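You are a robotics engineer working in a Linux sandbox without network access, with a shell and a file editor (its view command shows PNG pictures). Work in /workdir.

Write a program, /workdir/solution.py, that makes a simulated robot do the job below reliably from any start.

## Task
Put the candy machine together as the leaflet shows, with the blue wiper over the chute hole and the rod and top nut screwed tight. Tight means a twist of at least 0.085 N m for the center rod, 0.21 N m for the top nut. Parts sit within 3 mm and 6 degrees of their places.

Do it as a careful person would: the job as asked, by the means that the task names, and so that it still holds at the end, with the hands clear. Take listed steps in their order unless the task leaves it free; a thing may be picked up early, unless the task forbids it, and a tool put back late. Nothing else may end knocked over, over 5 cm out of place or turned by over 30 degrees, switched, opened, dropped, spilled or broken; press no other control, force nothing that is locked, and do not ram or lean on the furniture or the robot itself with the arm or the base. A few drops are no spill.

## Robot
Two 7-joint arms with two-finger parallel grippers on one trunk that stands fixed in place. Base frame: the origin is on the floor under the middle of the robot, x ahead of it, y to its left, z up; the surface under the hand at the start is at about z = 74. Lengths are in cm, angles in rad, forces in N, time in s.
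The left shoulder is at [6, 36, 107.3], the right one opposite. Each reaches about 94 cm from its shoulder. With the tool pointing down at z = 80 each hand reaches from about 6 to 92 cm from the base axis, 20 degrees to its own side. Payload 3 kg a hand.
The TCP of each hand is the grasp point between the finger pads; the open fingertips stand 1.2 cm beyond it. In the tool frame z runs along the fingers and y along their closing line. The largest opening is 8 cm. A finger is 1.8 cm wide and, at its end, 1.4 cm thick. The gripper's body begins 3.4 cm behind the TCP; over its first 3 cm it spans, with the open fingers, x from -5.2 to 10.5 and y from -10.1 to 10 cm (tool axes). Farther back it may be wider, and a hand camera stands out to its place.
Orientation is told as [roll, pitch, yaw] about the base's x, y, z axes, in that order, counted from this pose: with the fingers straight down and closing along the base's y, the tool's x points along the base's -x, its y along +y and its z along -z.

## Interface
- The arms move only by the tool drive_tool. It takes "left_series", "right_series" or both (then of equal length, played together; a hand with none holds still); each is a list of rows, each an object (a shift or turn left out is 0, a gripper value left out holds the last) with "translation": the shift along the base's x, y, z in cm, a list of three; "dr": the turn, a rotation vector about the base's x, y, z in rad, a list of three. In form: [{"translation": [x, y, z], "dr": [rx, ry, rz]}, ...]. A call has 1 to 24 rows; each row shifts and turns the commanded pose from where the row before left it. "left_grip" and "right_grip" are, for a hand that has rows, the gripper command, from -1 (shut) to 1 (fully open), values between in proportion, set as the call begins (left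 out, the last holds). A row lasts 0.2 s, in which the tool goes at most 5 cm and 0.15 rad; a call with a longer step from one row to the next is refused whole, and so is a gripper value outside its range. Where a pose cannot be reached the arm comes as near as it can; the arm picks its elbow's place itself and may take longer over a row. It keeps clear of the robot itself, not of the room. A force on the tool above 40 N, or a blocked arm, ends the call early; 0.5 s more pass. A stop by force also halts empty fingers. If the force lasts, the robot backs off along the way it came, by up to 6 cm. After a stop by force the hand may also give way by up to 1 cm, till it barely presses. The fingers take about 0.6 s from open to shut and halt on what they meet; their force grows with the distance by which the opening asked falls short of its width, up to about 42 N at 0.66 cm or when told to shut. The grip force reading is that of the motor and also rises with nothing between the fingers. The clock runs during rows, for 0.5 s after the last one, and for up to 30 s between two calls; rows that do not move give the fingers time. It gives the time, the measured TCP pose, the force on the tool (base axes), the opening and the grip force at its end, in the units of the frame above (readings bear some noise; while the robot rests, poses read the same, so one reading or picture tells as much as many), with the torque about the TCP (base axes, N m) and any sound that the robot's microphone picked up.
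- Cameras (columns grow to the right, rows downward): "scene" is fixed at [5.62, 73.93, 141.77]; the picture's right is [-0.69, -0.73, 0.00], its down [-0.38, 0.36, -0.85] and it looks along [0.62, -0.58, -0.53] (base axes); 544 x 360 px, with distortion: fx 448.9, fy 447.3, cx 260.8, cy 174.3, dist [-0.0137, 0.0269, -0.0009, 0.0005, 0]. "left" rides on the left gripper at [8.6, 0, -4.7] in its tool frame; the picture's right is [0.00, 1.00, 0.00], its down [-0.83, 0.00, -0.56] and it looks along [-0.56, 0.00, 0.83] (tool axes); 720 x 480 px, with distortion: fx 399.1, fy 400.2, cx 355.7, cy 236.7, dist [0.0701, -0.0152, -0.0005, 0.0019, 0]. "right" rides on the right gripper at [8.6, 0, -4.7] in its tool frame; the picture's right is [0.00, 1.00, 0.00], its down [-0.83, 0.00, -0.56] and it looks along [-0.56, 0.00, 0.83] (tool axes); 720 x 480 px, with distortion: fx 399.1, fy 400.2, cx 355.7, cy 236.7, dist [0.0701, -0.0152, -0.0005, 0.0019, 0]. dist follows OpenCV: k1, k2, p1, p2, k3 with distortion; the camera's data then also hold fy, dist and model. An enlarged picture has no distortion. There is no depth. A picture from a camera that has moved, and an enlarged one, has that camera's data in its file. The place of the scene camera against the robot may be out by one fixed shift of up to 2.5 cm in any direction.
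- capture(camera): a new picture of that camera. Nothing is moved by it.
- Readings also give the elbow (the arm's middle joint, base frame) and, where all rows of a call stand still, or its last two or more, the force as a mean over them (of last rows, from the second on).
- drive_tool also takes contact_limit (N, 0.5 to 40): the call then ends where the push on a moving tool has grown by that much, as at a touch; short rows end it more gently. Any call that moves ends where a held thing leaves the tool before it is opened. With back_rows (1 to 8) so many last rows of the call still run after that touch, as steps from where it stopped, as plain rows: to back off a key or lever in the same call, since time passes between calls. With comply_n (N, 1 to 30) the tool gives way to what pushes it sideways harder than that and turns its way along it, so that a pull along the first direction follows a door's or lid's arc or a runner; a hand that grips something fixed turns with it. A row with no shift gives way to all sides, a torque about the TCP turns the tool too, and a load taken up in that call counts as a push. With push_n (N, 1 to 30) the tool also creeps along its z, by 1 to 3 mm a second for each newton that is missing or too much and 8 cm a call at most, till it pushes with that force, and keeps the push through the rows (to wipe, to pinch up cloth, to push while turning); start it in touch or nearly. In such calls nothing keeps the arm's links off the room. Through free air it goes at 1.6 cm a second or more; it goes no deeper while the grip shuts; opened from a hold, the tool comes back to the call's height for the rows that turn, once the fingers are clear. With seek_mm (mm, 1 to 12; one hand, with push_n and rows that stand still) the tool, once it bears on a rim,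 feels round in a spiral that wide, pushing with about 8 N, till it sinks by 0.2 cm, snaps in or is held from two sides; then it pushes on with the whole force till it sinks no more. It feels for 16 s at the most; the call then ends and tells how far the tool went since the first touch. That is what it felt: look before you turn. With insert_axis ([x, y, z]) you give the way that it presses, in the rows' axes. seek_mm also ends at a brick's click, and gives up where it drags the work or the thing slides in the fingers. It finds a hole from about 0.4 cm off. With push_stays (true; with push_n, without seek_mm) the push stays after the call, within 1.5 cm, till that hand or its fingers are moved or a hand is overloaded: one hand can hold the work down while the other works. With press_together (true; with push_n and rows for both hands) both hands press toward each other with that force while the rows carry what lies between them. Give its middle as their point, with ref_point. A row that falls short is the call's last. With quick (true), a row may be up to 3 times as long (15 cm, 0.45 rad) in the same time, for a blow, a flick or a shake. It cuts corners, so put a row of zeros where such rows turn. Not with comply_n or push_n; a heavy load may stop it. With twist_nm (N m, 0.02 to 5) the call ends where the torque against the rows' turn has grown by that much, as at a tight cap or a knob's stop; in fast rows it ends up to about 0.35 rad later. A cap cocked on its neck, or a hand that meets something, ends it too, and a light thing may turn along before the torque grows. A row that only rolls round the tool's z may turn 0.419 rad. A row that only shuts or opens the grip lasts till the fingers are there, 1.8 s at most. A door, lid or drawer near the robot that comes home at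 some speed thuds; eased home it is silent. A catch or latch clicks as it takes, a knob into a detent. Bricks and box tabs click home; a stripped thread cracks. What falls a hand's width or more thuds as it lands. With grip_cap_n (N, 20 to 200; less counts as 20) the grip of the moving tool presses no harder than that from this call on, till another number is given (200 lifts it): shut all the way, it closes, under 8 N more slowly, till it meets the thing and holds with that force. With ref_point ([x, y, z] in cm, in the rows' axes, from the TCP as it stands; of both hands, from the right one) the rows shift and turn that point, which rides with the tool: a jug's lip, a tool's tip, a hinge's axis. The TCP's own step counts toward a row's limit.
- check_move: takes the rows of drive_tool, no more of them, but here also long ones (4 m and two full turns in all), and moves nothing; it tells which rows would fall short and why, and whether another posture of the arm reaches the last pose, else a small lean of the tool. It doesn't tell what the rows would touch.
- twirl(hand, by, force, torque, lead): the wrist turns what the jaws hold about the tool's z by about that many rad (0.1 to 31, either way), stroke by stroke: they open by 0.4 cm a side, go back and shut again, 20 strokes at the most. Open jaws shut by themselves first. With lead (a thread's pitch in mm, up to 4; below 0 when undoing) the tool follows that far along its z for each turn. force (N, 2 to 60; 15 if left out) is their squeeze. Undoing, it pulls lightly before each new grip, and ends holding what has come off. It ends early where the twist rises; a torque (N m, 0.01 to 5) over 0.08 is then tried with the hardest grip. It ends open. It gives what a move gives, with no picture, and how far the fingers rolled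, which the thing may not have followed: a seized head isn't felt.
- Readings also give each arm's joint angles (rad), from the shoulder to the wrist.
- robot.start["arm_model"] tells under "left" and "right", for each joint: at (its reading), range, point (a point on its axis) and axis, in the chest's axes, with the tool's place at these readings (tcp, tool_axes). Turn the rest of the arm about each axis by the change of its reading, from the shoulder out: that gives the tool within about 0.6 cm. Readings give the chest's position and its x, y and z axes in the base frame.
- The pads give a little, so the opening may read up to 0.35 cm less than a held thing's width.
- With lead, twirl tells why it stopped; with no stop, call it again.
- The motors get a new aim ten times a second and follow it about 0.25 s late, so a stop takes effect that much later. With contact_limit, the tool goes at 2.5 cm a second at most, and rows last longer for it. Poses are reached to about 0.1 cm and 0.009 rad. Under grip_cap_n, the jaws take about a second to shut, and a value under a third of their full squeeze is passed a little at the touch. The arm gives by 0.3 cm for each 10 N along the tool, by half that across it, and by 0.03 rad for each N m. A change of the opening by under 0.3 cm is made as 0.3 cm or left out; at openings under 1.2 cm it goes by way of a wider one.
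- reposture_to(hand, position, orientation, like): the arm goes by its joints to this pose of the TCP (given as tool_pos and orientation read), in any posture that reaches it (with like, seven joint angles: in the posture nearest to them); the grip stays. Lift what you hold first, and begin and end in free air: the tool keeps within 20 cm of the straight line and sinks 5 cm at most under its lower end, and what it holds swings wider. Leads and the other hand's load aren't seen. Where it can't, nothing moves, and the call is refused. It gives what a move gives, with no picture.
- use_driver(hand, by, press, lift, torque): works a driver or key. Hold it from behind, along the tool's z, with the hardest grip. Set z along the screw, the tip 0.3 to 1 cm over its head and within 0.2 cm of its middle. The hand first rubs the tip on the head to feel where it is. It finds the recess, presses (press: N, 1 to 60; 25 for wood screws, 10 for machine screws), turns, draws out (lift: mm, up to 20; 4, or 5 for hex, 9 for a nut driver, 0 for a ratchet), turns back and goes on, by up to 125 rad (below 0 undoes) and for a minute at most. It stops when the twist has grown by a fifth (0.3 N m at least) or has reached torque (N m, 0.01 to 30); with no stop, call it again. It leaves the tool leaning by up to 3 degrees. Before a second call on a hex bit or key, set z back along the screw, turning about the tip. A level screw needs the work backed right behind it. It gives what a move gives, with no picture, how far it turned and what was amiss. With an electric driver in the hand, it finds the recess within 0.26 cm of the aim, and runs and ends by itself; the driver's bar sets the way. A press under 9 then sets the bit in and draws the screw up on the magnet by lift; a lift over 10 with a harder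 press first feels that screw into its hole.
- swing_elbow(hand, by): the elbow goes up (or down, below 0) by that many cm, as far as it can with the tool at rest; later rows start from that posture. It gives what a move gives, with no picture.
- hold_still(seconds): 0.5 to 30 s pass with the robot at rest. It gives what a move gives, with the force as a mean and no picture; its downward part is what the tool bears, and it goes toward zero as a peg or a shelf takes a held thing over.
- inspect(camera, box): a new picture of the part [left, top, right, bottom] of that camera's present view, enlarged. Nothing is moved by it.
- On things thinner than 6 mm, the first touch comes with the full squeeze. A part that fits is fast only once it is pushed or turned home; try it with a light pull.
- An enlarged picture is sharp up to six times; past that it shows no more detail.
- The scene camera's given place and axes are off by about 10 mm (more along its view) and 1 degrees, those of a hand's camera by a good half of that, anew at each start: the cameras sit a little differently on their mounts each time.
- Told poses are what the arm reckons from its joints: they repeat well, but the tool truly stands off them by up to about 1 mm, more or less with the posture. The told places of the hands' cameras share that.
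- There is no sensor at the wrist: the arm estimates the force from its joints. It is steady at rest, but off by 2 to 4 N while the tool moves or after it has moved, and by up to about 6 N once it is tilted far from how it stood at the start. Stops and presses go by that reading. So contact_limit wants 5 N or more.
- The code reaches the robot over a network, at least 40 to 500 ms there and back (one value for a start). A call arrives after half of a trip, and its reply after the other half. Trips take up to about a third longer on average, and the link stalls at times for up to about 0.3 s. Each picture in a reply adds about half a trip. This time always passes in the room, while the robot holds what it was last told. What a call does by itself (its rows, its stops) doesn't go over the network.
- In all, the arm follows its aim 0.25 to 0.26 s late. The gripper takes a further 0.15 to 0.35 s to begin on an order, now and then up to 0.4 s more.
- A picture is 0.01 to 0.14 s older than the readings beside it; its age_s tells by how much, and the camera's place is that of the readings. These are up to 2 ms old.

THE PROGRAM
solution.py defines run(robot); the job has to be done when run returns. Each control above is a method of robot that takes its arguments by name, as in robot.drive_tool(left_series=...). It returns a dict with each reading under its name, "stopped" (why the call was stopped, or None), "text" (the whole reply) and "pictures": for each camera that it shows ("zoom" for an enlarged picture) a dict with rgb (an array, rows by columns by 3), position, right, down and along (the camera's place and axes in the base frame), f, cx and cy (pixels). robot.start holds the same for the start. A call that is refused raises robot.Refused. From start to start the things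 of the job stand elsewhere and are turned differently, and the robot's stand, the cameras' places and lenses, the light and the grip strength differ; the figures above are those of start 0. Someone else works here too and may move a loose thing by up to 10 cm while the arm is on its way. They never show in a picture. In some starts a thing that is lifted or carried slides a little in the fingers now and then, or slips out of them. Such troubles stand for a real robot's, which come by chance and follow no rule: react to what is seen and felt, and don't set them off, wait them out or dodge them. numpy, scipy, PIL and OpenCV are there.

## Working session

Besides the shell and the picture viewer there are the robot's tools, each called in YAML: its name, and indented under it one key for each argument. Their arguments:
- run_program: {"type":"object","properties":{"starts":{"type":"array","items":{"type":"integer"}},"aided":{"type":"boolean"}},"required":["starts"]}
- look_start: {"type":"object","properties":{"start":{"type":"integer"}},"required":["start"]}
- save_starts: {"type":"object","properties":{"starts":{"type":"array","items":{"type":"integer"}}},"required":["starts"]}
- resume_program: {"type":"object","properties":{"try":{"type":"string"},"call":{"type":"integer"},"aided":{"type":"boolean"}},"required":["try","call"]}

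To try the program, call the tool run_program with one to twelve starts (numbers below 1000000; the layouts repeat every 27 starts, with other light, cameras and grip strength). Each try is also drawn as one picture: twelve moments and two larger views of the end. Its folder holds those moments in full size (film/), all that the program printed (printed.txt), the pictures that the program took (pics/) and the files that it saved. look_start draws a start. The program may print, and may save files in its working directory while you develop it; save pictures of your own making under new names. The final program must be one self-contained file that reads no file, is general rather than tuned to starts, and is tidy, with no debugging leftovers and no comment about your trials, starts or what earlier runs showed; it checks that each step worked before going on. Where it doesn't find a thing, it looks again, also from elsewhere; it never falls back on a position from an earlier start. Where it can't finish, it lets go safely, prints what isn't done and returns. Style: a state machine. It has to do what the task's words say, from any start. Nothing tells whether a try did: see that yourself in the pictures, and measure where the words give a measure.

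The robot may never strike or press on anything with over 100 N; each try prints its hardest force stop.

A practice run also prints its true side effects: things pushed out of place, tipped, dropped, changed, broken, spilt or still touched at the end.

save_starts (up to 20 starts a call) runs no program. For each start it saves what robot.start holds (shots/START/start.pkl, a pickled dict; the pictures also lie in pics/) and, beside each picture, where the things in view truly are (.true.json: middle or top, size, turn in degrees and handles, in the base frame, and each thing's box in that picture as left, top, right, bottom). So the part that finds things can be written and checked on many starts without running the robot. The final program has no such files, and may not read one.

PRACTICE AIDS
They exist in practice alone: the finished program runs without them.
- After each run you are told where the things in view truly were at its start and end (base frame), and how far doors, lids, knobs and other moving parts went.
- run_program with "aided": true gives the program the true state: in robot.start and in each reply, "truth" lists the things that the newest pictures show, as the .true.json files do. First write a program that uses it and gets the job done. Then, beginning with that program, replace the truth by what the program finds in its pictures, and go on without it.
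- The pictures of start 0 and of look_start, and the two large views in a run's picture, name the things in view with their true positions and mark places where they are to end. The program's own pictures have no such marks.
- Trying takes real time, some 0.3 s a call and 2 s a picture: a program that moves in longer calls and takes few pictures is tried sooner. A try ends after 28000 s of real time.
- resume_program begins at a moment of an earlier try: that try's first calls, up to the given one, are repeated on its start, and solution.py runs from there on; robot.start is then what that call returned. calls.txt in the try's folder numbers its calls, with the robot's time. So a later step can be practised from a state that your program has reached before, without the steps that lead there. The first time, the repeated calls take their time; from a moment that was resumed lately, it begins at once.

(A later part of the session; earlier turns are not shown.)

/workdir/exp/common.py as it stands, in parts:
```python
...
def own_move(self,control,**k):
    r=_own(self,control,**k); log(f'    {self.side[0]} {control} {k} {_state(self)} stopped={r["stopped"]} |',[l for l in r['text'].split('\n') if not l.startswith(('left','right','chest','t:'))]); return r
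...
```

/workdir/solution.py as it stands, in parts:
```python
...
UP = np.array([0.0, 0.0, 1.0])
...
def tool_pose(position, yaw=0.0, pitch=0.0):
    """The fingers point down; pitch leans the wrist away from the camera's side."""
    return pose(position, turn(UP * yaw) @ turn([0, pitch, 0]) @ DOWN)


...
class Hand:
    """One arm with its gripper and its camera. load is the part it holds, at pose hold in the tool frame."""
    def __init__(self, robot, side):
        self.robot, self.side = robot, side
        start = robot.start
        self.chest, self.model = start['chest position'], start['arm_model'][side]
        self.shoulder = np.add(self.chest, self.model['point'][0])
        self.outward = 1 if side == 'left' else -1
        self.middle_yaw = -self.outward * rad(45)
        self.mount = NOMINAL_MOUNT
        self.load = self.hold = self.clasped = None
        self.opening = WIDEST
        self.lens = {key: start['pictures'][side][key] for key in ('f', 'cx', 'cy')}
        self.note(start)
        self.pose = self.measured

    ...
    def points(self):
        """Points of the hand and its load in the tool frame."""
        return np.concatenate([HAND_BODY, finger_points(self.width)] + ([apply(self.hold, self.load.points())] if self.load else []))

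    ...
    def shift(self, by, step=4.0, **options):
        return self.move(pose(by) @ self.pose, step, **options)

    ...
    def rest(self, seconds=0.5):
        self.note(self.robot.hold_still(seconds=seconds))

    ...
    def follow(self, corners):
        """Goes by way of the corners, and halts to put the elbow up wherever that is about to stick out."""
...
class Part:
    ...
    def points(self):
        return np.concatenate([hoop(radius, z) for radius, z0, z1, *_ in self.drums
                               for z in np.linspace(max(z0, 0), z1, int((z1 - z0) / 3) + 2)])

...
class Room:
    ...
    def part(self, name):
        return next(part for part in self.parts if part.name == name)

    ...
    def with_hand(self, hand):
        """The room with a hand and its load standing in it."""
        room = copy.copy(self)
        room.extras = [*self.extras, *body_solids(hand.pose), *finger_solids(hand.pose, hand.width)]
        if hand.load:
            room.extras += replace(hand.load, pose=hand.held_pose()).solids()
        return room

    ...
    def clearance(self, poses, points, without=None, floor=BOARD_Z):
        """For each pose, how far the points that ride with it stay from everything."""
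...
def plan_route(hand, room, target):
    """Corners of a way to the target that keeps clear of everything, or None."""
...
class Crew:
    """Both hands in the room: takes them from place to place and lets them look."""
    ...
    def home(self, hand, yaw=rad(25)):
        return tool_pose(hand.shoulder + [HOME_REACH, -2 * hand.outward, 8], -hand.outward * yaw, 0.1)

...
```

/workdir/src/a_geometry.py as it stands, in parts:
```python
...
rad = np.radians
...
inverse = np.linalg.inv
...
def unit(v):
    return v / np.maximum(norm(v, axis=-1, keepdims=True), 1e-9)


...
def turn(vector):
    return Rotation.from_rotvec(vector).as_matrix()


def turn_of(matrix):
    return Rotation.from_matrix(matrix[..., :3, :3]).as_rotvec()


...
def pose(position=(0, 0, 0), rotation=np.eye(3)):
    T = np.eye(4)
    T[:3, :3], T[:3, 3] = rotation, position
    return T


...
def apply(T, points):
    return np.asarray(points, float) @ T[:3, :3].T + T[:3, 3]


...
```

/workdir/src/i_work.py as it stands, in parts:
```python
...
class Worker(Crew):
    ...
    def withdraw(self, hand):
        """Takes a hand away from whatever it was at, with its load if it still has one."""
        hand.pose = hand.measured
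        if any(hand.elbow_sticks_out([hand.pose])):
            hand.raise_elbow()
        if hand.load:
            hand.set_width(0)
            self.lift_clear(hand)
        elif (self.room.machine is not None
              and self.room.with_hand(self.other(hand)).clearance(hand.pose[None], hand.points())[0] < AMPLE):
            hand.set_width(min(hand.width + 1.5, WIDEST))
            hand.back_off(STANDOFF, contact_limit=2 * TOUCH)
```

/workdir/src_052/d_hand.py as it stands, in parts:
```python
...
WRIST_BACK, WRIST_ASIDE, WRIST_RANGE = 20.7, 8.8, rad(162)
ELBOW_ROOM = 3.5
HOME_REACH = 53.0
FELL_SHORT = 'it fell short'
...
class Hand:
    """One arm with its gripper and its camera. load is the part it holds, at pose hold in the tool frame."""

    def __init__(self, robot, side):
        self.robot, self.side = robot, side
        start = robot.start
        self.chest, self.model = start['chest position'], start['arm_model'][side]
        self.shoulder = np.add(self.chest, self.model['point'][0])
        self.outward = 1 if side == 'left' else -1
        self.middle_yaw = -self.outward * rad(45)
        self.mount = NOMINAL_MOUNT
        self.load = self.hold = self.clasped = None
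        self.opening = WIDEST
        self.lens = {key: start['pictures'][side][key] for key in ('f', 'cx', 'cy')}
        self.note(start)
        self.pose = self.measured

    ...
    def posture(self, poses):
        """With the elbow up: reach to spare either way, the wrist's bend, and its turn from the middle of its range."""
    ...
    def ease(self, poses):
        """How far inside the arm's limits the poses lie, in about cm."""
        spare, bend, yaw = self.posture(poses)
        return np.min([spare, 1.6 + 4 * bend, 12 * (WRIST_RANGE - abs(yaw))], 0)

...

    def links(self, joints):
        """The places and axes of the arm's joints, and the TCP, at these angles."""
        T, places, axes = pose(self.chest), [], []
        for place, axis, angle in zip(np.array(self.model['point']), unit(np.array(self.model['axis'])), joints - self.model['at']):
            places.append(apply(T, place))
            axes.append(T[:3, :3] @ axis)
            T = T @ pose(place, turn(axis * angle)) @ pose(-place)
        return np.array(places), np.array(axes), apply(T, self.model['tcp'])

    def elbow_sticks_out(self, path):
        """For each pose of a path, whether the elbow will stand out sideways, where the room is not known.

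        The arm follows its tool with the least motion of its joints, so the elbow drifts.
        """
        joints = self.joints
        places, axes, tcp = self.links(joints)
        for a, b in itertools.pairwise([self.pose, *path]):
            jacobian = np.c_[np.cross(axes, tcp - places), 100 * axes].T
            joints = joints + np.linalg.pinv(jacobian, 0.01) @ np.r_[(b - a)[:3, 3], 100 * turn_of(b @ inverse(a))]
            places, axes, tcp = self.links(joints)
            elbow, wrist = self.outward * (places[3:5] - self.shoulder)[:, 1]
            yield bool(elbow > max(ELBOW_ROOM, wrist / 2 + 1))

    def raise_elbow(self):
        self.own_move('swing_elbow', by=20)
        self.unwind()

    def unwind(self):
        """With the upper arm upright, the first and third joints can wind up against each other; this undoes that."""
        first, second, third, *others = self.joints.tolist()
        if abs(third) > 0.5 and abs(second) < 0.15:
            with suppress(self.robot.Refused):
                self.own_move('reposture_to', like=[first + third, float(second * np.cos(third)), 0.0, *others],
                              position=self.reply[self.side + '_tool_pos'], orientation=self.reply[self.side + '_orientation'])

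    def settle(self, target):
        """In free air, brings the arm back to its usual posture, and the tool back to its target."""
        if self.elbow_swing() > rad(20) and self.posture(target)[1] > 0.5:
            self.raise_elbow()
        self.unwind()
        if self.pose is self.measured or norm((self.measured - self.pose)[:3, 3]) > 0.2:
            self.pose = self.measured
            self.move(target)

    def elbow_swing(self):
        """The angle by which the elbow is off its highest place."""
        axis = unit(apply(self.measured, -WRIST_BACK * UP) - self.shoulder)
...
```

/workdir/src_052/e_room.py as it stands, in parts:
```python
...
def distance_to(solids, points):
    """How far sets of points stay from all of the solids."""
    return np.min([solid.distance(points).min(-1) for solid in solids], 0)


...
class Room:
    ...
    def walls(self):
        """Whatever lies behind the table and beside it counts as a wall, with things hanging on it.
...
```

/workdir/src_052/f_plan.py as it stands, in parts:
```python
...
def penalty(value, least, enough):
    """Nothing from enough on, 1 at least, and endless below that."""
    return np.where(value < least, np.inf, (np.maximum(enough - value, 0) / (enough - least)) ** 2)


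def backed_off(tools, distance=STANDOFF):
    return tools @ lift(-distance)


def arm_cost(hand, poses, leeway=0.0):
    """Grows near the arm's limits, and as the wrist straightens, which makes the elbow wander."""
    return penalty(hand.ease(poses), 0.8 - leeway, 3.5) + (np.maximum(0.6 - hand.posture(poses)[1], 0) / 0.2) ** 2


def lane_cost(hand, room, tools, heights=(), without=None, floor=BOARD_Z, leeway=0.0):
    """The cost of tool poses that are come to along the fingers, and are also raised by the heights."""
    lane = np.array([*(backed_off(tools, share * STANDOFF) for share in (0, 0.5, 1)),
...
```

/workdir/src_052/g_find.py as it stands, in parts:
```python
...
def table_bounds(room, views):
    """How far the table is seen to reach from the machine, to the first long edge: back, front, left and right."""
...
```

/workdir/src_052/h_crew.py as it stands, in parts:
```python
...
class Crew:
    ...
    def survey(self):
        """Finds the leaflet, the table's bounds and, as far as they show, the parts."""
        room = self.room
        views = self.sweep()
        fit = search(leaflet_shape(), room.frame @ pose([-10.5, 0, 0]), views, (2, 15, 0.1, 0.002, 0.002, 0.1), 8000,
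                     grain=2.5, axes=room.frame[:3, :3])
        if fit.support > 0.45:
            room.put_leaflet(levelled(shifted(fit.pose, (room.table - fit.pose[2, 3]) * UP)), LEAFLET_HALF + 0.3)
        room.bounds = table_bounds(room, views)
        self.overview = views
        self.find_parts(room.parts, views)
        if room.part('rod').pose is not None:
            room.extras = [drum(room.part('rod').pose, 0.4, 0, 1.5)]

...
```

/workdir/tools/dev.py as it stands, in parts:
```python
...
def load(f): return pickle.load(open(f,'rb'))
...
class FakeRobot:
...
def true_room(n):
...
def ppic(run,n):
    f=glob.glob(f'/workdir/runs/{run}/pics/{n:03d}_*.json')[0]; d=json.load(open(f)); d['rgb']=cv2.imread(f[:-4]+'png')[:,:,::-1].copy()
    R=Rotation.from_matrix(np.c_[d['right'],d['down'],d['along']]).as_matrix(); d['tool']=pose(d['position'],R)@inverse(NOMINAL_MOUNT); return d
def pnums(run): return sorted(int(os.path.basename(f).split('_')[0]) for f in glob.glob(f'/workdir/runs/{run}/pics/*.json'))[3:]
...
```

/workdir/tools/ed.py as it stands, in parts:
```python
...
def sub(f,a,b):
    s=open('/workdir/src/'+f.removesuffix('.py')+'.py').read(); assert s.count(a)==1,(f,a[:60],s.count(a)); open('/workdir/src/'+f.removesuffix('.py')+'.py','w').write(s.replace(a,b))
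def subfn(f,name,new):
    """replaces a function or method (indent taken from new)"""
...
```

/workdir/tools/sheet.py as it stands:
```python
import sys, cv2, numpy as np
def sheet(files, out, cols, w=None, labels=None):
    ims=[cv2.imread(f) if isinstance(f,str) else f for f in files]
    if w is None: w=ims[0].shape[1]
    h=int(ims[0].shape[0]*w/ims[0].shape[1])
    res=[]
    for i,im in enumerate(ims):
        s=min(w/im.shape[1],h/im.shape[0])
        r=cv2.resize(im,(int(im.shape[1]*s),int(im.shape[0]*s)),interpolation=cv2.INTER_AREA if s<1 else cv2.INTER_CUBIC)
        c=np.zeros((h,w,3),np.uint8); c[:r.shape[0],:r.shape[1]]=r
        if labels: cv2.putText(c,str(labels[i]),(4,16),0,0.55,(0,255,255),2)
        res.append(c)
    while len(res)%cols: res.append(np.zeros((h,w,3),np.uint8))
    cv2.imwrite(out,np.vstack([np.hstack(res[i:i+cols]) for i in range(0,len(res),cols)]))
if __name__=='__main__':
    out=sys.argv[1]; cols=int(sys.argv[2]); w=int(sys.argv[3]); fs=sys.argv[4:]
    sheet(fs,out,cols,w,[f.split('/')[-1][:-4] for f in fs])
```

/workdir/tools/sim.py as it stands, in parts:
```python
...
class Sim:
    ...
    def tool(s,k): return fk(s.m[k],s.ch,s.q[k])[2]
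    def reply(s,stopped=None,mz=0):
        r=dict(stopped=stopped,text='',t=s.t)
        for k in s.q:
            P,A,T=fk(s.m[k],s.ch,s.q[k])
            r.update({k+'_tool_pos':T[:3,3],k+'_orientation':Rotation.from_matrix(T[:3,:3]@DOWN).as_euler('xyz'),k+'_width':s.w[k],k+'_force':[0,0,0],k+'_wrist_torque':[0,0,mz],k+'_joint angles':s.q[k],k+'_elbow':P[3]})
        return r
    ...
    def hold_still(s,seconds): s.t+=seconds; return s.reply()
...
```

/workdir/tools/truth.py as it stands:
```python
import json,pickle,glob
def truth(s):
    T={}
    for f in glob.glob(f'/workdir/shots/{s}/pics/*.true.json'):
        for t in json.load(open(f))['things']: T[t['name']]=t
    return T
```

```bash
cd /workdir && grep -n "def plain_spots" -A28 src/g_find.py; grep -n "def table_bounds" -A32 src/g_find.py; cat runs/052_start1023/printed.txt; cat tools/ed.py tools/build.sh tools/resume.sh; ls exp; sed -n 255,300p runs/052_start1023/calls.txt | tr '\n' ';'
```

```text
120:def plain_spots(room, views, radius):
121-    """Places on the table, each with a cost that grows where its colour is uneven, as on a board's edge."""
122-    chart = Chart(room.frame, *room.bounds)
123-    frees = [view.free() for view in views]
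124-    seen = sum(chart.laid(view, free, BOARD_Z / 2) for view, free in zip(views, frees))
125-    tones = sum(chart.laid(view, free[..., None] * view.tones / [0.03, 0.03, 0.08], BOARD_Z / 2)
126-                for view, free in zip(views, frees)) / np.maximum(seen, 0.5)[..., None]
127-    uneven = (ring_mean(tones ** 2, 0, radius) - ring_mean(tones, 0, radius) ** 2).sum(-1)
128-    cost = np.where(ring_mean(seen.clip(max=1), 0, radius + 4) > 0.97, uneven, np.inf)
129-    cost[chart.cells[..., 0] < -3] = np.inf
130-    cells, cost = chart.cells[::12, ::12].reshape(-1, 3), cost[::12, ::12].ravel()
131-    return [(cost[i], apply(room.frame, cells[i])) for i in cost.argsort()[:80] if np.isfinite(cost[i])]
132-
133-
134-def resting(room, part, sighting, lean):
135-    """Poses in which a part may rest at a lean with its patch where that was seen."""
136-    directions = max(1, round(22 * np.sin(lean)))
137-    for k, yaw, mark in itertools.product(range(directions), likely_yaws(part)[0], sighting.patch.marks):
138-        T = pose(rotation=turn(lean * heading(2 * np.pi * k / directions))) @ spin(yaw)
139-        shift = sighting.point - apply(T, mark)
140-        rise = room.table + sighting.ground - apply(T, part.points())[:, 2].min() - shift[2]
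141-        if abs(rise) < 2.2:
142-            yield shifted(T, shift + rise * UP)
143-
144-
145-def likely_yaws(part):
146-    """The turns about its axis at which to try a part's shape, and the spread round each."""
147-    yaws = np.arange(12) * np.pi / 6 if part.turns == 1 else [0.0]
148-    return yaws, np.pi / len(yaws) / part.turns if part.turns else 0.001
57:def table_bounds(room, views):
58-    """How far the table is seen to reach from the machine, to the first long edge: back, front, left and right."""
59-    chart = Chart(room.frame, -45, 45, -90, 90)
60-    frees = [view.free(solid.corners for solid in room.solids()) for view in views]
61-    seen = sum(chart.laid(view, free, 0) for view, free in zip(views, frees))[..., None]
62-    tones = sum(chart.laid(view, free[..., None] * view.tones / [0.08, 0.13, 0.3], 0) for view, free in zip(views, frees))
63-    tones = np.where(seen > 0.5, tones / np.maximum(seen, 0.5), np.nan)
64-    x, y = chart.cells[:, 0, 0], chart.cells[0, :, 1]
65-    bounds = []
66-    for places, lines in ((x, tones[:, abs(y) < 50]), (y, tones[abs(x) < 25].swapaxes(0, 1))):
67-        steps = norm(np.roll(lines, 3, 0) - np.roll(lines, -3, 0), axis=-1)
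68-        edges = np.array([np.isfinite(line).sum() < 20 or np.nanpercentile(line, 25) > 1 for line in steps])
69-        for outward in (-1, 1):
70-            bounds.append(outward * float(abs(places[edges & (outward * places > 16)]).min(initial=places[-1]) + 0.5))
71-    return tuple(bounds)
72-
73-
74-def sightings(room, views, part, patch, count=4):
75-    """Where on the table there is a spot like the patch, likeliest first."""
76-    chart, radius, height = Chart(room.frame, *room.bounds), patch.radius, patch.height
77-    hulls = [solid.corners for solid in room.solids(part)]
78-    low, high = np.reshape(room.bounds, (2, 2)).T
79-    total, weight = 0.0, 0.25
80-    for view in views:
81-        ground = apply(inverse(room.frame), view.at_height(np.mgrid[:view.size[0], :view.size[1]].T, room.table))
82-        free = view.free(hulls) * ((ground[..., :2] > low + 0.5) & (ground[..., :2] < high - 0.5)).all(-1)
83-        tint = tinted(view, patch.colour)
84-        layers = (tint * free, np.maximum(tint, 0.7 * (unlike_wood(view) > 7)) * free, free)
85-        tint, alien, free = (chart.laid(view, layer, height) for layer in layers)
86-        seen = ring_mean(free, 0, radius)
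87-        score = ring_mean(tint, 0, radius) / np.maximum(seen, 0.3)
88-        for inner, outer, share in ((radius + 0.5, radius + 1.7, 0.7), (radius + 1.7, radius + 5, 0.2)):
89-            score -= share * ring_mean(alien, inner, outer) / np.maximum(ring_mean(free, inner, outer), 0.3)
pick: the wheel is no longer where it was
set_down: the right hand was stopped on its way: stopped in row 2 (right hand): the arm was blocked; the commanded pose is now the measured one
set_down: the right hand was stopped on its way: stopped in row 2 (right hand): the arm was blocked; the commanded pose is now the measured one
set_down: the right hand was stopped on its way: stopped in row 2 (right hand): the arm was blocked; the commanded pose is now the measured one
set_down: the right hand was stopped on its way: stopped in row 2 (right hand): the arm was blocked (forearm on something outside); the commanded pose is now the measured one
locate: no way leads the right hand home
locate: no way leads the right hand home
locate: no way leads the right hand home
import re
def sub(f,a,b):
    s=open('/workdir/src/'+f.removesuffix('.py')+'.py').read(); assert s.count(a)==1,(f,a[:60],s.count(a)); open('/workdir/src/'+f.removesuffix('.py')+'.py','w').write(s.replace(a,b))
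def subfn(f,name,new):
    """replaces a function or method (indent taken from new)"""
    s=open('/workdir/src/'+f.removesuffix('.py')+'.py').read(); new=new.strip('\n'); L=s.split('\n')
    idx=[i for i,l in enumerate(L) if re.match(r'\s*def %s\('%name,l)]; assert len(idx)==1,(name,idx)
    i=idx[0]; ind=len(L[i])-len(L[i].lstrip()); j=i+1
    while j<len(L) and (not L[j].strip() or len(L[j])-len(L[j].lstrip())>ind): j+=1
    while not L[j-1].strip(): j-=1
    open('/workdir/src/'+f.removesuffix('.py')+'.py','w').write('\n'.join(L[:i]+new.split('\n')+L[j:]))
#!/bin/bash
# build.sh [experiment.py] : solution.py from src (without z_*.py if an experiment is given)
cd /workdir
if [ -n "$1" ]; then cat $(ls src/*.py) exp/common.py "$1" > solution.py; else cat src/*.py > solution.py; fi
python -m py_compile solution.py && wc -l solution.py
#!/bin/bash
# resume.sh exp/X.py runs/R/sNNNN_x.state ... : solution.py that goes on from that state (the one whose hand poses match)
cd /workdir; tools/build.sh $1; shift
python - "$@" >> solution.py <<'PY'
import pickle,sys,os,zlib,base64,glob
A=[]
for f in sys.argv[1:]:
    d=os.path.dirname(f); S=pickle.load(open(f,'rb')); S['start']=pickle.load(open(d+'/start.state','rb'))
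    def find(n):
        c=[d+f'/v{n:03d}.pkl']+sorted(glob.glob(f'runs/*_{d.split("_")[-1]}/v{n:03d}.pkl'))[::-1]
        return pickle.load(open(next(x for x in c if os.path.exists(x)),'rb'))
    S['views']={n:find(n) for n in S['views']}; A.append(S); print(d,'resume call',S['calls'],file=sys.stderr)
print("STATE='%s'"%base64.b64encode(zlib.compress(pickle.dumps(A))).decode())
PY
ls -la solution.py
cal.py
cal2.py
calset.pkl
common.py
common_old.py
drops.py
e1.py
e10.py
e11.py
e2.py
e3.py
e4.py
e5.py
e6.py
e7.py
e8.py
e9.py
full.py
full2.py
inject.py
inject2.py
one.py
repost.py
255 368.1 s inspect;256 371.9 s hold_still;257 372.2 s inspect;258 378.7 s drive_tool;259 378.9 s check_move;260 382.0 s drive_tool;261 382.3 s check_move;262 385.6 s drive_tool;263 386.9 s hold_still;264 387.1 s inspect;265 390.5 s drive_tool;266 391.8 s drive_tool;267 393.4 s drive_tool;268 394.9 s drive_tool;269 396.2 s drive_tool;270 398.0 s drive_tool;271 399.5 s drive_tool;272 400.7 s hold_still;273 401.0 s inspect;274 403.9 s check_move;275 407.1 s drive_tool;276 408.1 s swing_elbow;277 409.3 s drive_tool;278 410.4 s swing_elbow;279 411.5 s drive_tool;280 412.6 s swing_elbow;281 413.7 s drive_tool;282 414.8 s swing_elbow;283 416.0 s drive_tool;284 417.0 s swing_elbow;285 417.9 s drive_tool;286 419.6 s drive_tool;287 421.2 s drive_tool;288 423.2 s check_move;289 424.3 s swing_elbow;290 425.6 s drive_tool;291 426.7 s swing_elbow;292 427.7 s drive_tool;293 429.5 s drive_tool;294 431.1 s drive_tool;295 433.3 s check_move;296 434.3 s swing_elbow;297 435.7 s drive_tool;298 436.8 s swing_elbow;299 437.8 s drive_tool;300 439.6 s drive_tool;
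```

View /workdir/runs/052_start1023/film.png

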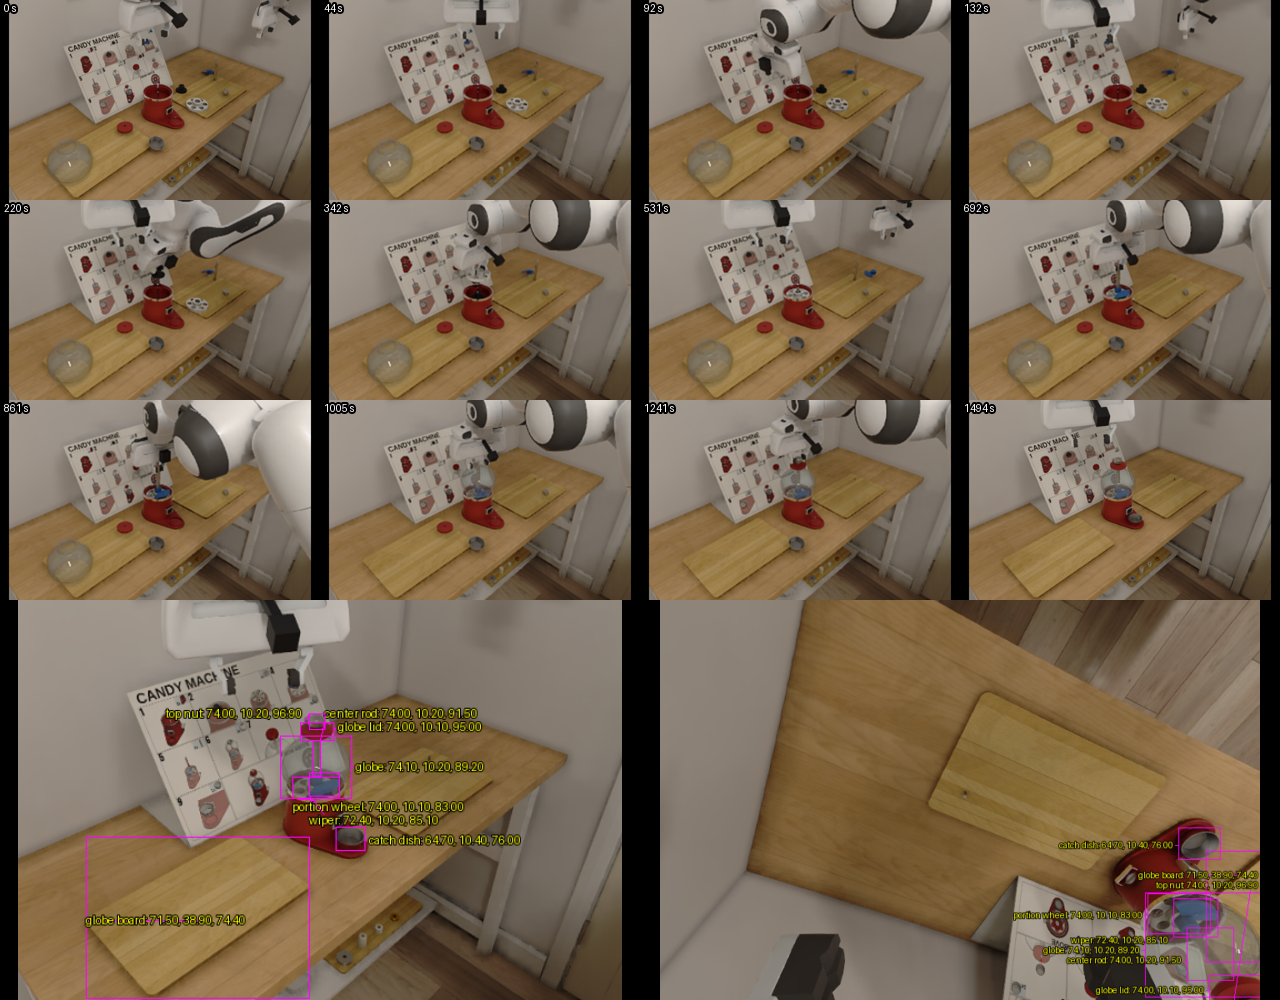

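```bash
cd /workdir && (OMP_NUM_THREADS=1 OPENBLAS_NUM_THREADS=1 timeout 560 tools/py tools/sim.py all > /tmp/sim_before.txt 2>&1; cut -c1-150 /tmp/sim_before.txt); cat tools/py; head -30 tools/dev.py | cut -c1-200
```

```text
0/0 ok t=1111+65 e=1.5 (SURVEY  y=48 j=[-0.1  0.4  0.1  1.8 -0.1  0.9 -2. ]) sw=4 j2=-0.24 hh=19 out=1
1/0 ok t=1015+39 e=11.2 (PICK nut y=31 j=[-0.4  0.5 -0.4  2.4 -0.1  0.6 -0.7]) sw=3 j2=-0.62 hh=22 out=0
    [PREPARE ] HIT left -3
    [PREPARE ] HIT left -2
    [PREPARE ] HIT left -4
    [SURVEY ] HIT left -4
    [SURVEY ] reposture
    [PICK gear] reposture
    [FINISH dish] reposture
2/0 ok t=1171+63 e=0.9 (SURVEY  y=47 j=[-0.1  0.4  0.2  1.8 -0.2  0.9 -1.9]) sw=3 j2=-0.08 hh=8SET_DOWN nut right [ 56.  -5. 103.] out=1
    [LOCATE nut] reposture
3/0 ok t=1087+40 e=4.3 (SURVEY  y=46 j=[-0.2  0.9  0.1  1.2  0.   1.  -1.2]) sw=5 j2=-0.28 hh=23 out=0
4/0 ok t=1030+42 e=2.6 (PICK wiper y=49 j=[-0.2  0.5  0.2  2.1  0.5  0.5 -1.9]) sw=5 j2=-0.12 hh=21 out=0
    [FINISH dish] reposture
5/0 ok t=1068+40 e=5.0 (SURVEY  y=46 j=[-0.4  0.4  0.3  1.9 -0.2  0.8 -2.4]) sw=17 j2=-0.30 hh=22 out=0
6/0 ok t=1118+41 e=6.2 (SURVEY  y=42 j=[-0.4  0.6  0.4  1.6 -0.2  0.9 -3.1]) sw=11 j2=-0.41 hh=27 out=0
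    [PICK nut] reposture
7/0 ok t=1089+36 e=1.2 (SURVEY  y=42 j=[-0.   0.5 -0.   1.4 -0.1  1.2 -1.1]) sw=10 j2=-0.26 hh=25 out=0
8/0 ok t=1041+42 e=4.9 (PICK wiper y=46 j=[-0.3  0.7  0.2  2.   0.   0.6 -1.9]) sw=10 j2=-0.68 hh=22 out=0
9/0 ok t=1058+40 e=5.5 (SURVEY  y=42 j=[-0.4  0.5  0.3  1.6 -0.2  1.  -2.9]) sw=11 j2=-0.52 hh=24 out=0
10/0 ok t=1044+35 e=2.6 (SURVEY  y=49 j=[-0.2  0.6  0.3  1.4 -0.2  1.2 -2. ]) sw=3 j2=-0.25 hh=21 out=0
    [FINISH dish] reposture
11/0 ok t=1046+32 e=0.1 (SURVEY  y=46 j=[ 0.4 -0.  -0.4  1.9 -0.1  1.4 -0.4]) sw=3 j2=-0.35 hh=21 out=0
    [FINISH dish] reposture
12/0 ok t=1025+41 e=0.0 (SCREW rod y=46 j=[ 0.4 -0.  -0.3  1.9 -0.1  1.4 -0.4]) sw=2 j2=-0.37 hh=18 out=0
    [PICK dish] reposture
13/0 ok t=1054+36 e=-0.0 (FINISH dish y=46 j=[ 0.4 -0.  -0.3  1.9 -0.   1.4 -0.4]) sw=3 j2=-0.35 hh=17 out=0
14/0 ok t=1045+41 e=0.9 (SURVEY  y=47 j=[-0.1  0.7  0.2  1.1 -0.2  1.3 -2. ]) sw=3 j2=-0.15 hh=19 out=0
15/0 ok t=1046+43 e=2.6 (SURVEY  y=44 j=[-0.1  0.7  0.1  1.4 -0.1  1.  -1.8]) sw=2 j2=-0.18 hh=22 out=0
16/0 ok t=1086+41 e=1.7 (SURVEY  y=43 j=[-0.1  0.3  0.   2.  -0.1  0.8 -1.9]) sw=5 j2=-0.33 hh=23 out=0
17/0 ok t=1068+42 e=3.8 (SURVEY  y=45 j=[-0.2  0.6  0.3  1.3 -0.2  1.2 -2.1]) sw=14 j2=-0.39 hh=20 out=0
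18/0 ok t=1067+38 e=0.2 (SURVEY  y=46 j=[-0.   0.6  0.1  1.3 -0.1  1.2 -2. ]) sw=12 j2=-0.08 hh=19 out=0
    [FINISH dish] reposture
19/0 ok t=1033+39 e=0.2 (SURVEY  y=46 j=[-0.   0.6  0.   1.2 -0.1  1.2 -1.8]) sw=2 j2=-0.06 hh=21 out=0
    [FINISH dish] reposture
20/0 ok t=1035+35 e=0.9 (SURVEY  y=42 j=[ 0.2 -0.1 -0.3  2.4 -0.1  0.8 -0.5]) sw=2 j2=-0.15 hh=23 out=0
21/0 ok t=1054+40 e=-0.1 (SCREW nut y=46 j=[ 0.3 -0.  -0.2  1.9 -0.   1.4 -0.4]) sw=6 j2=-0.11 hh=19 out=0
    [FINISH dish] reposture
22/0 ok t=1234+49 e=6.0 (SURVEY  y=42 j=[-0.5  0.4  0.4  1.9 -0.2  0.9 -2.8]) sw=10 j2=-0.18 hh=9SET_DOWN nut right [ 56.  -7. 103.] out=1
    [LOCATE nut] reposture
    [FINISH dish] reposture
23/0 ok t=1040+35 e=2.8 (SURVEY  y=39 j=[-0.1  0.5  0.1  1.4 -0.1  1.2 -1.9]) sw=3 j2=-0.13 hh=19 out=0
    [PICK dish] reposture
24/0 ok t=1046+34 e=0.5 (SURVEY  y=47 j=[-0.1  0.5  0.2  1.5 -0.2  1.2 -1.7]) sw=4 j2=-0.35 hh=20 out=0
25/0 ok t=1099+36 e=3.4 (SURVEY  y=45 j=[-0.3  0.6  0.4  1.6 -0.3  1.  -2.7]) sw=12 j2=-0.24 hh=22 out=0
    [PICK nut] reposture
#!/bin/bash
PYTHONPATH=$PYTHONPATH:/workdir/tools exec python "$@"
import glob, pickle, sys, time
sys.path.insert(0,'/workdir/tools')
for _f in sorted(glob.glob('/workdir/src/*.py')): exec(compile(open(_f).read(),_f,'exec'))
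from sheet import sheet
Room.__init__.__defaults__=(np.array([[59.,45,115],[59,-45,115]]),)
np.set_printoptions(precision=3,suppress=True,linewidth=200)
def load(f): return pickle.load(open(f,'rb'))
def draw(view,items,gamma=0.7):
    im=(255*(view.rgb[:,:,::-1]/255.)**gamma).astype(np.uint8).copy()
    for k,(shape,T) in enumerate(items):
        for u,v in view.project(apply(T,view.sight(shape,T).points)): cv2.circle(im,(int(u*16),int(v*16)),22,[(0,255,0),(255,0,255),(255,255,0),(0,255,255)][k%4],-1,cv2.LINE_AA,4)
    return im
def shapefit(make,p0,groups,reaches=(0.3,0.15,0.08,0.05,0.04),fixed=(),slack=(0.1,0.002),poseprior=(1,1,1,1,1,1),verbose=True):
    """groups: list of [T, [views], (extra args)]; each view gets its own small slack"""
    names=[k for k in p0 if k not in fixed]; p=dict(p0)
    Ts=[g[0].copy() for g in groups]; V=[(gi,v) for gi,g in enumerate(groups) for v in g[1]]
    D=[np.zeros(6) for _ in V]
    from scipy.spatial import cKDTree
    for reach in reaches:
        mk=lambda q,v:(make(q,v.width) if hasattr(v,'width') and make.__code__.co_argcount>1 else make(q))
        M=[]; cache={}
        for vi,(gi,v) in enumerate(V):
            key=getattr(v,'width',0) if make.__code__.co_argcount>1 else 0
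            if key not in cache: cache[key]=(mk(p,v),[mk({**p,k:p[k]+1e-4},v) for k in names])
            sh,ds=cache[key]
            T=nudged(Ts[gi],D[vi],sh.middle); s=v.sight(sh,T)
            if not len(s.points): continue
            eye=apply(inverse(T),v.eye); allp=sh.edges(eye)[0]; idx=cKDTree(allp).query(s.points)[1]
            dP=[]
            for d in ds:
```

```bash
cd /workdir && cat > /tmp/e.py <<'EOF'
import sys; sys.path.insert(0,'/workdir/tools')
from ed import *
sub('d_hand',"ELBOW_ROOM = 3.5\n","ELBOW_ROOM, ELBOW_BULK = 3.5, 11.5\n")
sub('d_hand',"        self.middle_yaw = -self.outward * rad(45)\n","        self.middle_yaw = -self.outward * rad(45)\n        self.elbow_limit = np.inf\n")
sub('d_hand','''    """One arm with its gripper and its camera. load is the part it holds, at pose hold in the tool frame."""
''','''    """One arm with its gripper and its camera.

    load is the part it holds, at pose hold in the tool frame. elbow_limit is how
    far the walls let the elbow go out sideways from the shoulder.
    """
''')
subfn('d_hand','links','''
    def links(self, joints):
        """At these angles: how far the elbow and the wrist stand out sideways, and how each joint moves the tool."""
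        T, places, axes = pose(self.chest), [], []
        for place, axis, angle in zip(np.array(self.model['point']), unit(np.array(self.model['axis'])), joints - self.model['at']):
            places.append(apply(T, place))
            axes.append(T[:3, :3] @ axis)
            T = T @ pose(place, turn(axis * angle)) @ pose(-place)
        elbow, wrist = self.outward * (places[3:5] - self.shoulder)[:, 1]
        return elbow, wrist, np.c_[np.cross(axes, apply(T, self.model['tcp']) - places), 100 * np.array(axes)].T
''')
subfn('d_hand','elbow_sticks_out','''
    def elbow_sticks_out(self, path):
        """For each pose of a path, whether the elbow will stand out sideways more than it has to or may.

        The arm follows its tool with the least motion of its joints, so the elbow drifts.
        """
        joints = self.joints
        jacobian = self.links(joints)[2]
        for a, b in itertools.pairwise([self.pose, *path]):
            joints = joints + np.linalg.pinv(jacobian, 0.01) @ np.r_[(b - a)[:3, 3], 100 * turn_of(b @ inverse(a))]
            elbow, wrist, jacobian = self.links(joints)
            yield bool(elbow > min(max(ELBOW_ROOM, wrist / 2 + 1), self.elbow_limit))
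''')
subfn('d_hand','raise_elbow','''
    def raise_elbow(self):
        self.own_move('swing_elbow', by=20)
        self.unwind()
        self.tuck_elbow()

    def take_posture(self, joints):
        """Brings the joints near these angles, with the tool ending where it is."""
        with suppress(self.robot.Refused):
            self.own_move('reposture_to', like=[float(angle) for angle in joints],
                          position=self.reply[self.side + '_tool_pos'], orientation=self.reply[self.side + '_orientation'])

    def tuck_elbow(self):
        """Swings an elbow that is near a wall inwards, over its highest place."""
        joints = self.joints
        if self.links(joints)[0] > self.elbow_limit - 1:
            for _ in range(15):
                elbow, _, jacobian = self.links(joints)
                if elbow > self.elbow_limit - 3:
                    idle = 0.04 * np.linalg.svd(jacobian)[2][-1]
                    joints = min(joints + idle, joints - idle, key=lambda angles: self.links(angles)[0])
            self.take_posture(joints)
''')
subfn('d_hand','unwind','''
    def unwind(self):
        """With the upper arm upright, the first and third joints can wind up against each other; this undoes that."""
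        first, second, third, *others = self.joints
        if abs(third) > 0.5 and abs(second) < 0.15:
            self.take_posture([first + third, second * np.cos(third), 0, *others])
''')
sub('h_crew',"        room.bounds = table_bounds(room, views)\n","""        room.bounds = table_bounds(room, views)
        for hand in self.hands:
            hand.elbow_limit = max(distance_to(room.walls(), [hand.shoulder + [25, 0, 20]]) - ELBOW_BULK, ELBOW_ROOM)
""")
subfn('f_plan','arm_cost','''
def arm_cost(hand, poses, leeway=0.0):
    """Grows near the arm's limits, as the wrist straightens, which makes the elbow wander, and as that nears a wall."""
    elbow = hand.outward * (backed_off(poses, WRIST_BACK)[..., 1, 3] - hand.shoulder[1]) / 2.5
    return (penalty(hand.ease(poses), 0.8 - leeway, 3.5) + (np.maximum(0.6 - hand.posture(poses)[1], 0) / 0.2) ** 2
            + (np.maximum(elbow + ELBOW_ROOM - hand.elbow_limit, 0) / 2) ** 2)
''')
EOF
python /tmp/e.py; grep -n "def apply" -A6 src/a_geometry.py; cat exp/repost.py; cat exp/common.py | head -80
```

```text
64:def apply(T, points):
65-    return np.asarray(points, float) @ T[:3, :3].T + T[:3, 3]
66-
67-
68-def shifted(poses, by):
69-    poses = np.array(poses)
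70-    poses[..., :3, 3] += by
import numpy as np
def run(robot):
    r=robot.hold_still(seconds=0.5)
    def sh(r):
        for s in ('right',): print(s,r[s+'_tool_pos'],r[s+'_orientation'],r[s+'_joint angles'],r[s+'_elbow'],r['stopped'],r['t'])
    sh(r)
    j=r['right_joint angles']
    r=robot.reposture_to(hand='right',position=r['right_tool_pos'],orientation=r['right_orientation'],like=[j[0]+j[2],j[1]*float(np.cos(j[2])),0,*j[3:]])
    sh(r); print([l for l in r['text'].split('\n') if not l.startswith(('left','right_'))])
    sh(robot.hold_still(seconds=0.5))
    sh(robot.drive_tool(right_series=[{}]))

import pickle, time, functools, traceback, base64, zlib
np.set_printoptions(precision=3,suppress=True,linewidth=200)
_n=[0]; LOG=open('log.txt','w'); _depth=[0]; _room=[None]; _calls=[0]; _now=[0.0]; STATE=None
def log(*a): print(*a,file=LOG,flush=True)
class Counting:
    def __init__(s,robot): s._r=robot; s.start=robot.start; s.Refused=robot.Refused
    def __getattr__(s,k):
        f=getattr(s._r,k)
        def w(**a):
            _calls[0]+=1
            try: r=f(**a)
            except s.Refused as e: log('    REFUSED',k,e); raise
            _now[0]=r.get('t',_now[0])
            snd=[l for l in r['text'].split('\n') if 'sound' in l.lower() or 'heard' in l.lower()]
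            if snd: log('    SOUND',snd)
            return r
        return w
def keep(name,view,items=(),gamma=0.7):
    im=(255*(view.rgb[:,:,::-1]/255.)**gamma).astype(np.uint8).copy()
    for k,(shape,T) in enumerate(items):
        for u,v in view.project(apply(T,view.sight(shape,T).points)): cv2.circle(im,(int(u*16),int(v*16)),20,[(0,255,0),(255,0,255),(255,255,0),(0,255,255)][k%4],-1,cv2.LINE_AA,4)
    cv2.imwrite(f'k{view.n:03d}_{name}.jpg',im)
def show(T): return f"{T[:3,3].round(3)} lean {np.degrees(lean_of(T)):.1f}@{np.degrees(bearing(T[:3,2])):.0f} yaw {np.degrees(bearing(T[:3,0])):.1f}"
def _name(shape):
    if isinstance(shape,list): shape=shape[-1]
    if shape is MACHINE: return 'machine'
    if shape is FITTED_ROD: return 'fittedrod'
    for p in _room[0].parts:
        if p.shape is shape: return p.name
    return 'other'
def _vdump(v): return dict(png=cv2.imencode('.png',v.rgb)[1],f=v.f,cx=v.centre[0],cy=v.centre[1],camera=v.camera,**v.info)
def _vload(d,room):
    d=dict(d,rgb=cv2.imdecode(d['png'],1)); sh={p.name:p.shape for p in room.parts}; sh['machine']=MACHINE
    v=View(d,d['camera'],[(fingers_shape(d['width']),d['tool'])]+[(sh[k],T) for k,T in d['screens']])
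    v.info={k:d[k] for k in ('wide','tool','width','side','screens','machine','poses','point','n')}; v.n=d['n']
    if d['wide']: v.filled=cv2.morphologyEx((v.rgb.sum(-1)>0).astype(np.float32),cv2.MORPH_CLOSE,np.ones((5,5),np.uint8))
    return v
_look=Hand.look
def look(self,point=None,size=None,screens=()):
    v=_look(self,point,size,screens); _n[0]+=1; v.n=_n[0]
    v.info=dict(wide=point is None,tool=self.measured,width=self.width,side=self.side,n=v.n,
        screens=[(_name(s),T) for s,T in screens],machine=_room[0].machine,poses={p.name:p.pose for p in _room[0].parts},point=point)
    pickle.dump(_vdump(v),open(f'v{v.n:03d}.pkl','wb'))
    return v
Hand.look=look
def _fitlog(fn,isrec=False):
    @functools.wraps(fn)
    def w(*a,**k):
        _depth[0]+=1; t=time.process_time()
        try: fit=fn(*a,**k)
        finally: _depth[0]-=1
        if _depth[0]==0:
            shapes,guess,views=(a[1].shape,None,a[3]) if isrec else a[:3]
            if hasattr(views[0],'n'):
                d='' if guess is None or np.ndim(guess)!=2 else f'd {(fit.pose-guess)[:3,3].round(3)} r {np.degrees(turn_of(fit.pose@inverse(guess))).round(1)}'
                log(f'  {fn.__name__} {_name(shapes)} v{[v.n for v in views]} s={fit.support:.2f} {show(fit.pose)} {d} ({time.process_time()-t:.1f}s)')
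                pickle.dump(dict(name=_name(shapes),fn=fn.__name__,guess=tuple(a[2])[:2] if isrec and a[2] is not None else guess,fit=fit.pose,support=fit.support,views=[v.n for v in views]),open(f'f{views[-1].n:03d}_{fn.__name__}.pkl','wb'))
                for s,v in paired(shapes,views): keep(_name(s),v,[(s,fit.pose)])
        return fit
    return w
refine=_fitlog(refine); search=_fitlog(search); recognise=_fitlog(recognise,True); _ras=recognise_at_seat
def recognise_at_seat(room,part,views): return _fitlog(lambda r,p,x,v:_ras(r,p,v),True)(room,part,None,views)
search_among=_fitlog(search_among)
_drive=Hand.drive; _own=Hand.own_move
def _state(h): return f"c{_calls[0]} t={h.reply['t']:.0f} at {h.measured[:3,3].round(2)} w={h.width:.2f} g={h.reply[h.side+'_grip_force']:.0f} F={h.force.round(1)} M={h.torque.round(2)} e={h.outward*(h.elbow-h.shoulder)[1]:.0f}"
def drive(self,path,**k):
    r=_drive(self,path,**k)
    extra=[l for l in self.reply['text'].split('\n') if l and not l.startswith(('left','right','chest','t:','stopped'))]
    log(f'    {self.side[0]} drive{len(path)} {" ".join(f"{a}={b}" for a,b in k.items())} {_state(self)} off {(self.measured-path[-1])[:3,3].round(2)}',('STOP '+r if r else '')[:160].replace('the force on the tool changed by as much as was asked','TOUCH').split('; the commanded')[0],extra or '') if len(path) else 0
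    return r
def own_move(self,control,**k):
    r=_own(self,control,**k); log(f'    {self.side[0]} {control} {k} {_state(self)} stopped={r["stopped"]} |',[l for l in r['text'].split('\n') if not l.startswith(('left','right','chest','t:'))]); return r
Hand.drive=drive; Hand.own_move=own_move
def _steplog(cls,name):
    fn=getattr(cls,name)
    def w(self,*a,**k):
        log(' >',name,*[x.name for x in a if isinstance(x,Part)])
        r=fn(self,*a,**k)
        if name=='sight_seated': log('  SEAT',a[1].name,np.round(self.room.seat_error(a[1]),3))
```

```bash
cd /workdir && cp solution.py /tmp/solution_052.py && cat src/*.py > solution.py && python - <<'EOF' >> solution.py
import pickle,json
s=pickle.load(open('/workdir/shots/24/start.pkl','rb'))
print('MODEL=',repr(json.loads(json.dumps(s['arm_model'],default=lambda x:x.tolist()))))
print('''
def run(robot):
    r=robot.hold_still(seconds=0.5)
    robot.start.update(r); robot.start['arm_model']=MODEL; robot.start['pictures']={'right':dict(f=400,cx=360,cy=240)}
    h=Hand(robot,'right'); h.elbow_limit=3.8
    def sh(n): print(n,h.reply['t'],h.measured[:3,3].round(2),h.joints.round(2),'elbow',h.elbow,np.round(h.links(h.joints)[:2],1),h.force,h.reply['stopped'])
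    sh('start'); h.tuck_elbow(); sh('tucked'); print(h.reply['text'][-300:])
    h.rest(); sh('rest')
    print(h.follow([tool_pose([71.0,-41.0,80.4],1.855,-0.1)])); sh('followed')
    print(h.shift(-2*UP,0.4)); sh('down')
    print(h.follow([tool_pose([71.0,-41.0,95],1.855,-0.1),tool_pose([59,-34.0,115],0.43,0.1)])); sh('home')
''')
EOF
python -m py_compile solution.py
```

```text
(no output)
```

resume_program:
  try: "052_start1023"
  call: 280

```text
start 1023: the program ran to its end; ended at 424 s after 6 calls; force stops 0; side effects: candy wiper is still touched; picture: runs/054_start1023/film.png
truly, at the start (base frame, cm): drive gear middle [77.6, -8.0, 76.3], turned -5.0 degrees; portion wheel middle [65.6, -3.8, 76.1], turned -110.0 degrees; wiper middle [79.9, -31.6, 75.4], turned 48.0 degrees; globe middle [69.9, 49.9, 80.5], turned -169.0 degrees; globe lid middle [74.4, 26.3, 75.7], turned 16.0 degrees; catch dish middle [60.5, 24.3, 75.6], turned -178.0 degrees; center rod middle [73.0, -26.5, 80.3], turned 0.0 degrees; top nut middle [62.5, -19.4, 76.0], turned 134.0 degrees; wheel board middle [68.0, -15.5, 75.1], turned -90.0 degrees; candy machine base middle [70.8, 10.2, 80.5], turned -90.0 degrees; candy machine handle middle [74.0, 3.4, 78.1], turned to -720.0 degrees (shut -720.0, open 720.0); globe board middle [71.5, 38.9, 74.4], turned -89.0 degrees; candy machine leaflet middle [94.4, 10.7, 87.3], turned -91.0 degrees
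truly, at the end (base frame, cm): drive gear middle [74.0, 10.2, 82.4], turned 30.0 degrees; portion wheel middle [74.0, 10.2, 83.0], turned -30.0 degrees; wiper middle [60.3, -34.7, 113.8], turned 68.0 degrees; globe middle [69.9, 49.9, 80.5], turned -169.0 degrees; globe lid middle [74.4, 26.3, 75.7], turned 16.0 degrees; catch dish middle [60.5, 24.3, 75.6], turned -178.0 degrees; center rod middle [73.0, -26.5, 80.3], turned 0.0 degrees; top nut middle [62.5, -19.4, 76.0], turned 134.0 degrees; globe board middle [71.5, 38.9, 74.4], turned -89.0 degrees
truly, parts that move: candy machine handle turns from -720 (shut) to 720 (open) degrees: -720 at the start, -720 to -720 on the way, -720 at the end
start 413.8 [ 71.13 -40.13  85.67] [-0.32  0.61  0.26  1.8  -0.06  0.77 -1.91] elbow [ 30.11 -41.71 128.61] [5.7 5.8] [ 1.6 -0.9  0. ] None
tucked 415.3 [ 71.17 -40.09  85.67] [-0.01  0.6  -0.07  1.79  0.2   0.78 -2.08] elbow [ 30.6 -37.  128.8] [0.9 4.3] [-0.7 -0.5 -2.3] None
.3]
right_wrist_torque: [-0.07, -0.01, -0.13]
right_width: 2.52
right_grip_force: 28.0
right_joint angles: [-0.014, 0.597, -0.073, 1.791, 0.204, 0.78, -2.075]
right_elbow: [30.6, -37.0, 128.8]
chest position: [-0.0, -0.01, 107.3]
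chest axes: [[1.0, 0.0001, 0.0], [-0.0001, 1.0, 0.0], [0.0, 0.0, 1.0]]
rest 416.5 [ 71.15 -40.1   85.65] [-0.02  0.6  -0.07  1.79  0.2   0.78 -2.08] elbow [ 30.6 -37.  128.8] [1.  4.3] [-0.7 -0.6 -2.2] None
None
followed 417.8 [ 70.93 -41.02  80.41] [-0.04  0.7  -0.06  1.77  0.2   0.72 -2.09] elbow [ 32.61 -37.51 126.21] [1.5 4.9] [ 0.6 -2.  -0.3] None
None
down 419.6 [ 70.92 -41.05  78.41] [-0.04  0.74 -0.05  1.76  0.21  0.69 -2.1 ] elbow [ 33.3  -37.59 125.1 ] [1.6 5. ] [-0.9 -1.   1.9] None
None
home 424.2 [ 58.98 -34.05 114.99] [ 0.21 -0.04 -0.16  1.89 -0.04  1.39 -0.37] elbow [ 13.1 -35.8 139.2] [-0.2 -2.2] [ 0.6 -1.7 -0.6] None
```

```bash
cd /workdir && cp /tmp/solution_052.py solution.py; sed -n 300,345p runs/052_start1023/calls.txt | tr '\n' ';'; cat > /tmp/t.py <<'EOF'
from dev import *
print([(n,ppic('052_start1023',n)['tool'][:3,3].round()) for n in pnums('052_start1023') if 290<n<420])
r=FakeRobot(24); c=Crew(r); tr=true_room(24); tr.free=c.room.free; c.room=tr; print(tr.bounds, tr.frame[:3,3])
L,R=c.hands
for h in c.hands: h.pose=h.measured=c.home(h)
R.width=3.7
for b in (65,64,63,62,60):
  tr.bounds=(-31,22,-55,b)
  print(b,'home clr',tr.clearance(c.home(R)[None],R.points()), [max(distance_to(tr.walls(), [h.shoulder + [25, 0, 20]]) - ELBOW_BULK, ELBOW_ROOM) for h in c.hands])
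  for z in (77,80,83,89):
    R.pose=R.measured=tool_pose([71,-40.1,z],1.855,-0.1); tr.part('wiper').pose=pose([71,-40.1,74])
    print('  ',z,tr.clearance(R.pose[None],R.points()),plan_route(R,tr.with_hand(L),c.home(R)) is not None)
EOF
tools/py /tmp/t.py
```

```text
300 439.6 s drive_tool;301 441.1 s drive_tool;302 443.3 s check_move;303 444.3 s swing_elbow;304 446.5 s drive_tool;305 447.5 s swing_elbow;306 448.5 s drive_tool;307 450.2 s drive_tool;308 451.9 s drive_tool;309 454.0 s check_move;310 455.0 s swing_elbow;311 456.2 s drive_tool;312 457.2 s swing_elbow;313 458.2 s drive_tool;314 460.5 s drive_tool;315 464.5 s drive_tool;316 465.8 s drive_tool;317 468.0 s drive_tool;318 469.3 s swing_elbow;319 470.7 s drive_tool;320 473.8 s drive_tool;321 475.1 s swing_elbow;322 476.5 s drive_tool;323 479.6 s drive_tool;324 480.9 s swing_elbow;325 482.4 s drive_tool;326 485.6 s drive_tool;327 485.9 s check_move;328 489.2 s drive_tool;329 489.5 s check_move;330 491.3 s drive_tool;331 492.6 s hold_still;332 492.9 s capture;333 494.3 s hold_still;334 494.6 s inspect;335 496.3 s check_move;336 499.9 s drive_tool;337 501.1 s hold_still;338 501.4 s inspect;339 502.3 s check_move;340 506.2 s drive_tool;341 506.5 s check_move;342 508.3 s drive_tool;343 509.6 s hold_still;344 509.9 s capture;345 510.3 s check_move;[(292, array([74., 10., 90.])), (294, array([74., 10., 90.])), (296, array([74., 10., 90.])), (304, array([ 79., -31.,  83.])), (313, array([ 79., -31.,  82.])), (376, array([ 63.,  20., 111.])), (378, array([ 63.,  20., 111.])), (383, array([75., 13., 97.])), (389, array([ 67., -38., 103.])), (393, array([ 74., -33., 103.])), (397, array([ 72., -32.,  97.])), (401, array([ 66., -36.,  97.])), (407, array([ 72., -38.,  81.])), (416, array([ 72., -39.,  81.]))]
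(-31, 22, -55, 65) [74.  10.2 74. ]
65 home clr [3.] [np.float64(14.210000000000008), np.float64(3.789999999999992)]
   77 [0.561] True
   80 [3.] True
   83 [3.] True
   89 [3.] False
64 home clr [3.] [np.float64(14.210000000000008), 3.5]
   77 [0.561] True
   80 [2.312] False
   83 [2.312] False
   89 [2.312] False
63 home clr [3.] [np.float64(14.210000000000008), 3.5]
   77 [0.561] False
   80 [1.312] False
   83 [1.312] False
   89 [1.312] False
62 home clr [3.] [np.float64(14.210000000000008), 3.5]
   77 [0.312] False
   80 [0.312] False
   83 [0.312] False
   89 [0.312] False
60 home clr [2.052] [np.float64(14.210000000000008), 3.5]
   77 [-1.688] False
   80 [-1.688] False
   83 [-1.688] False
   89 [-1.688] False
```

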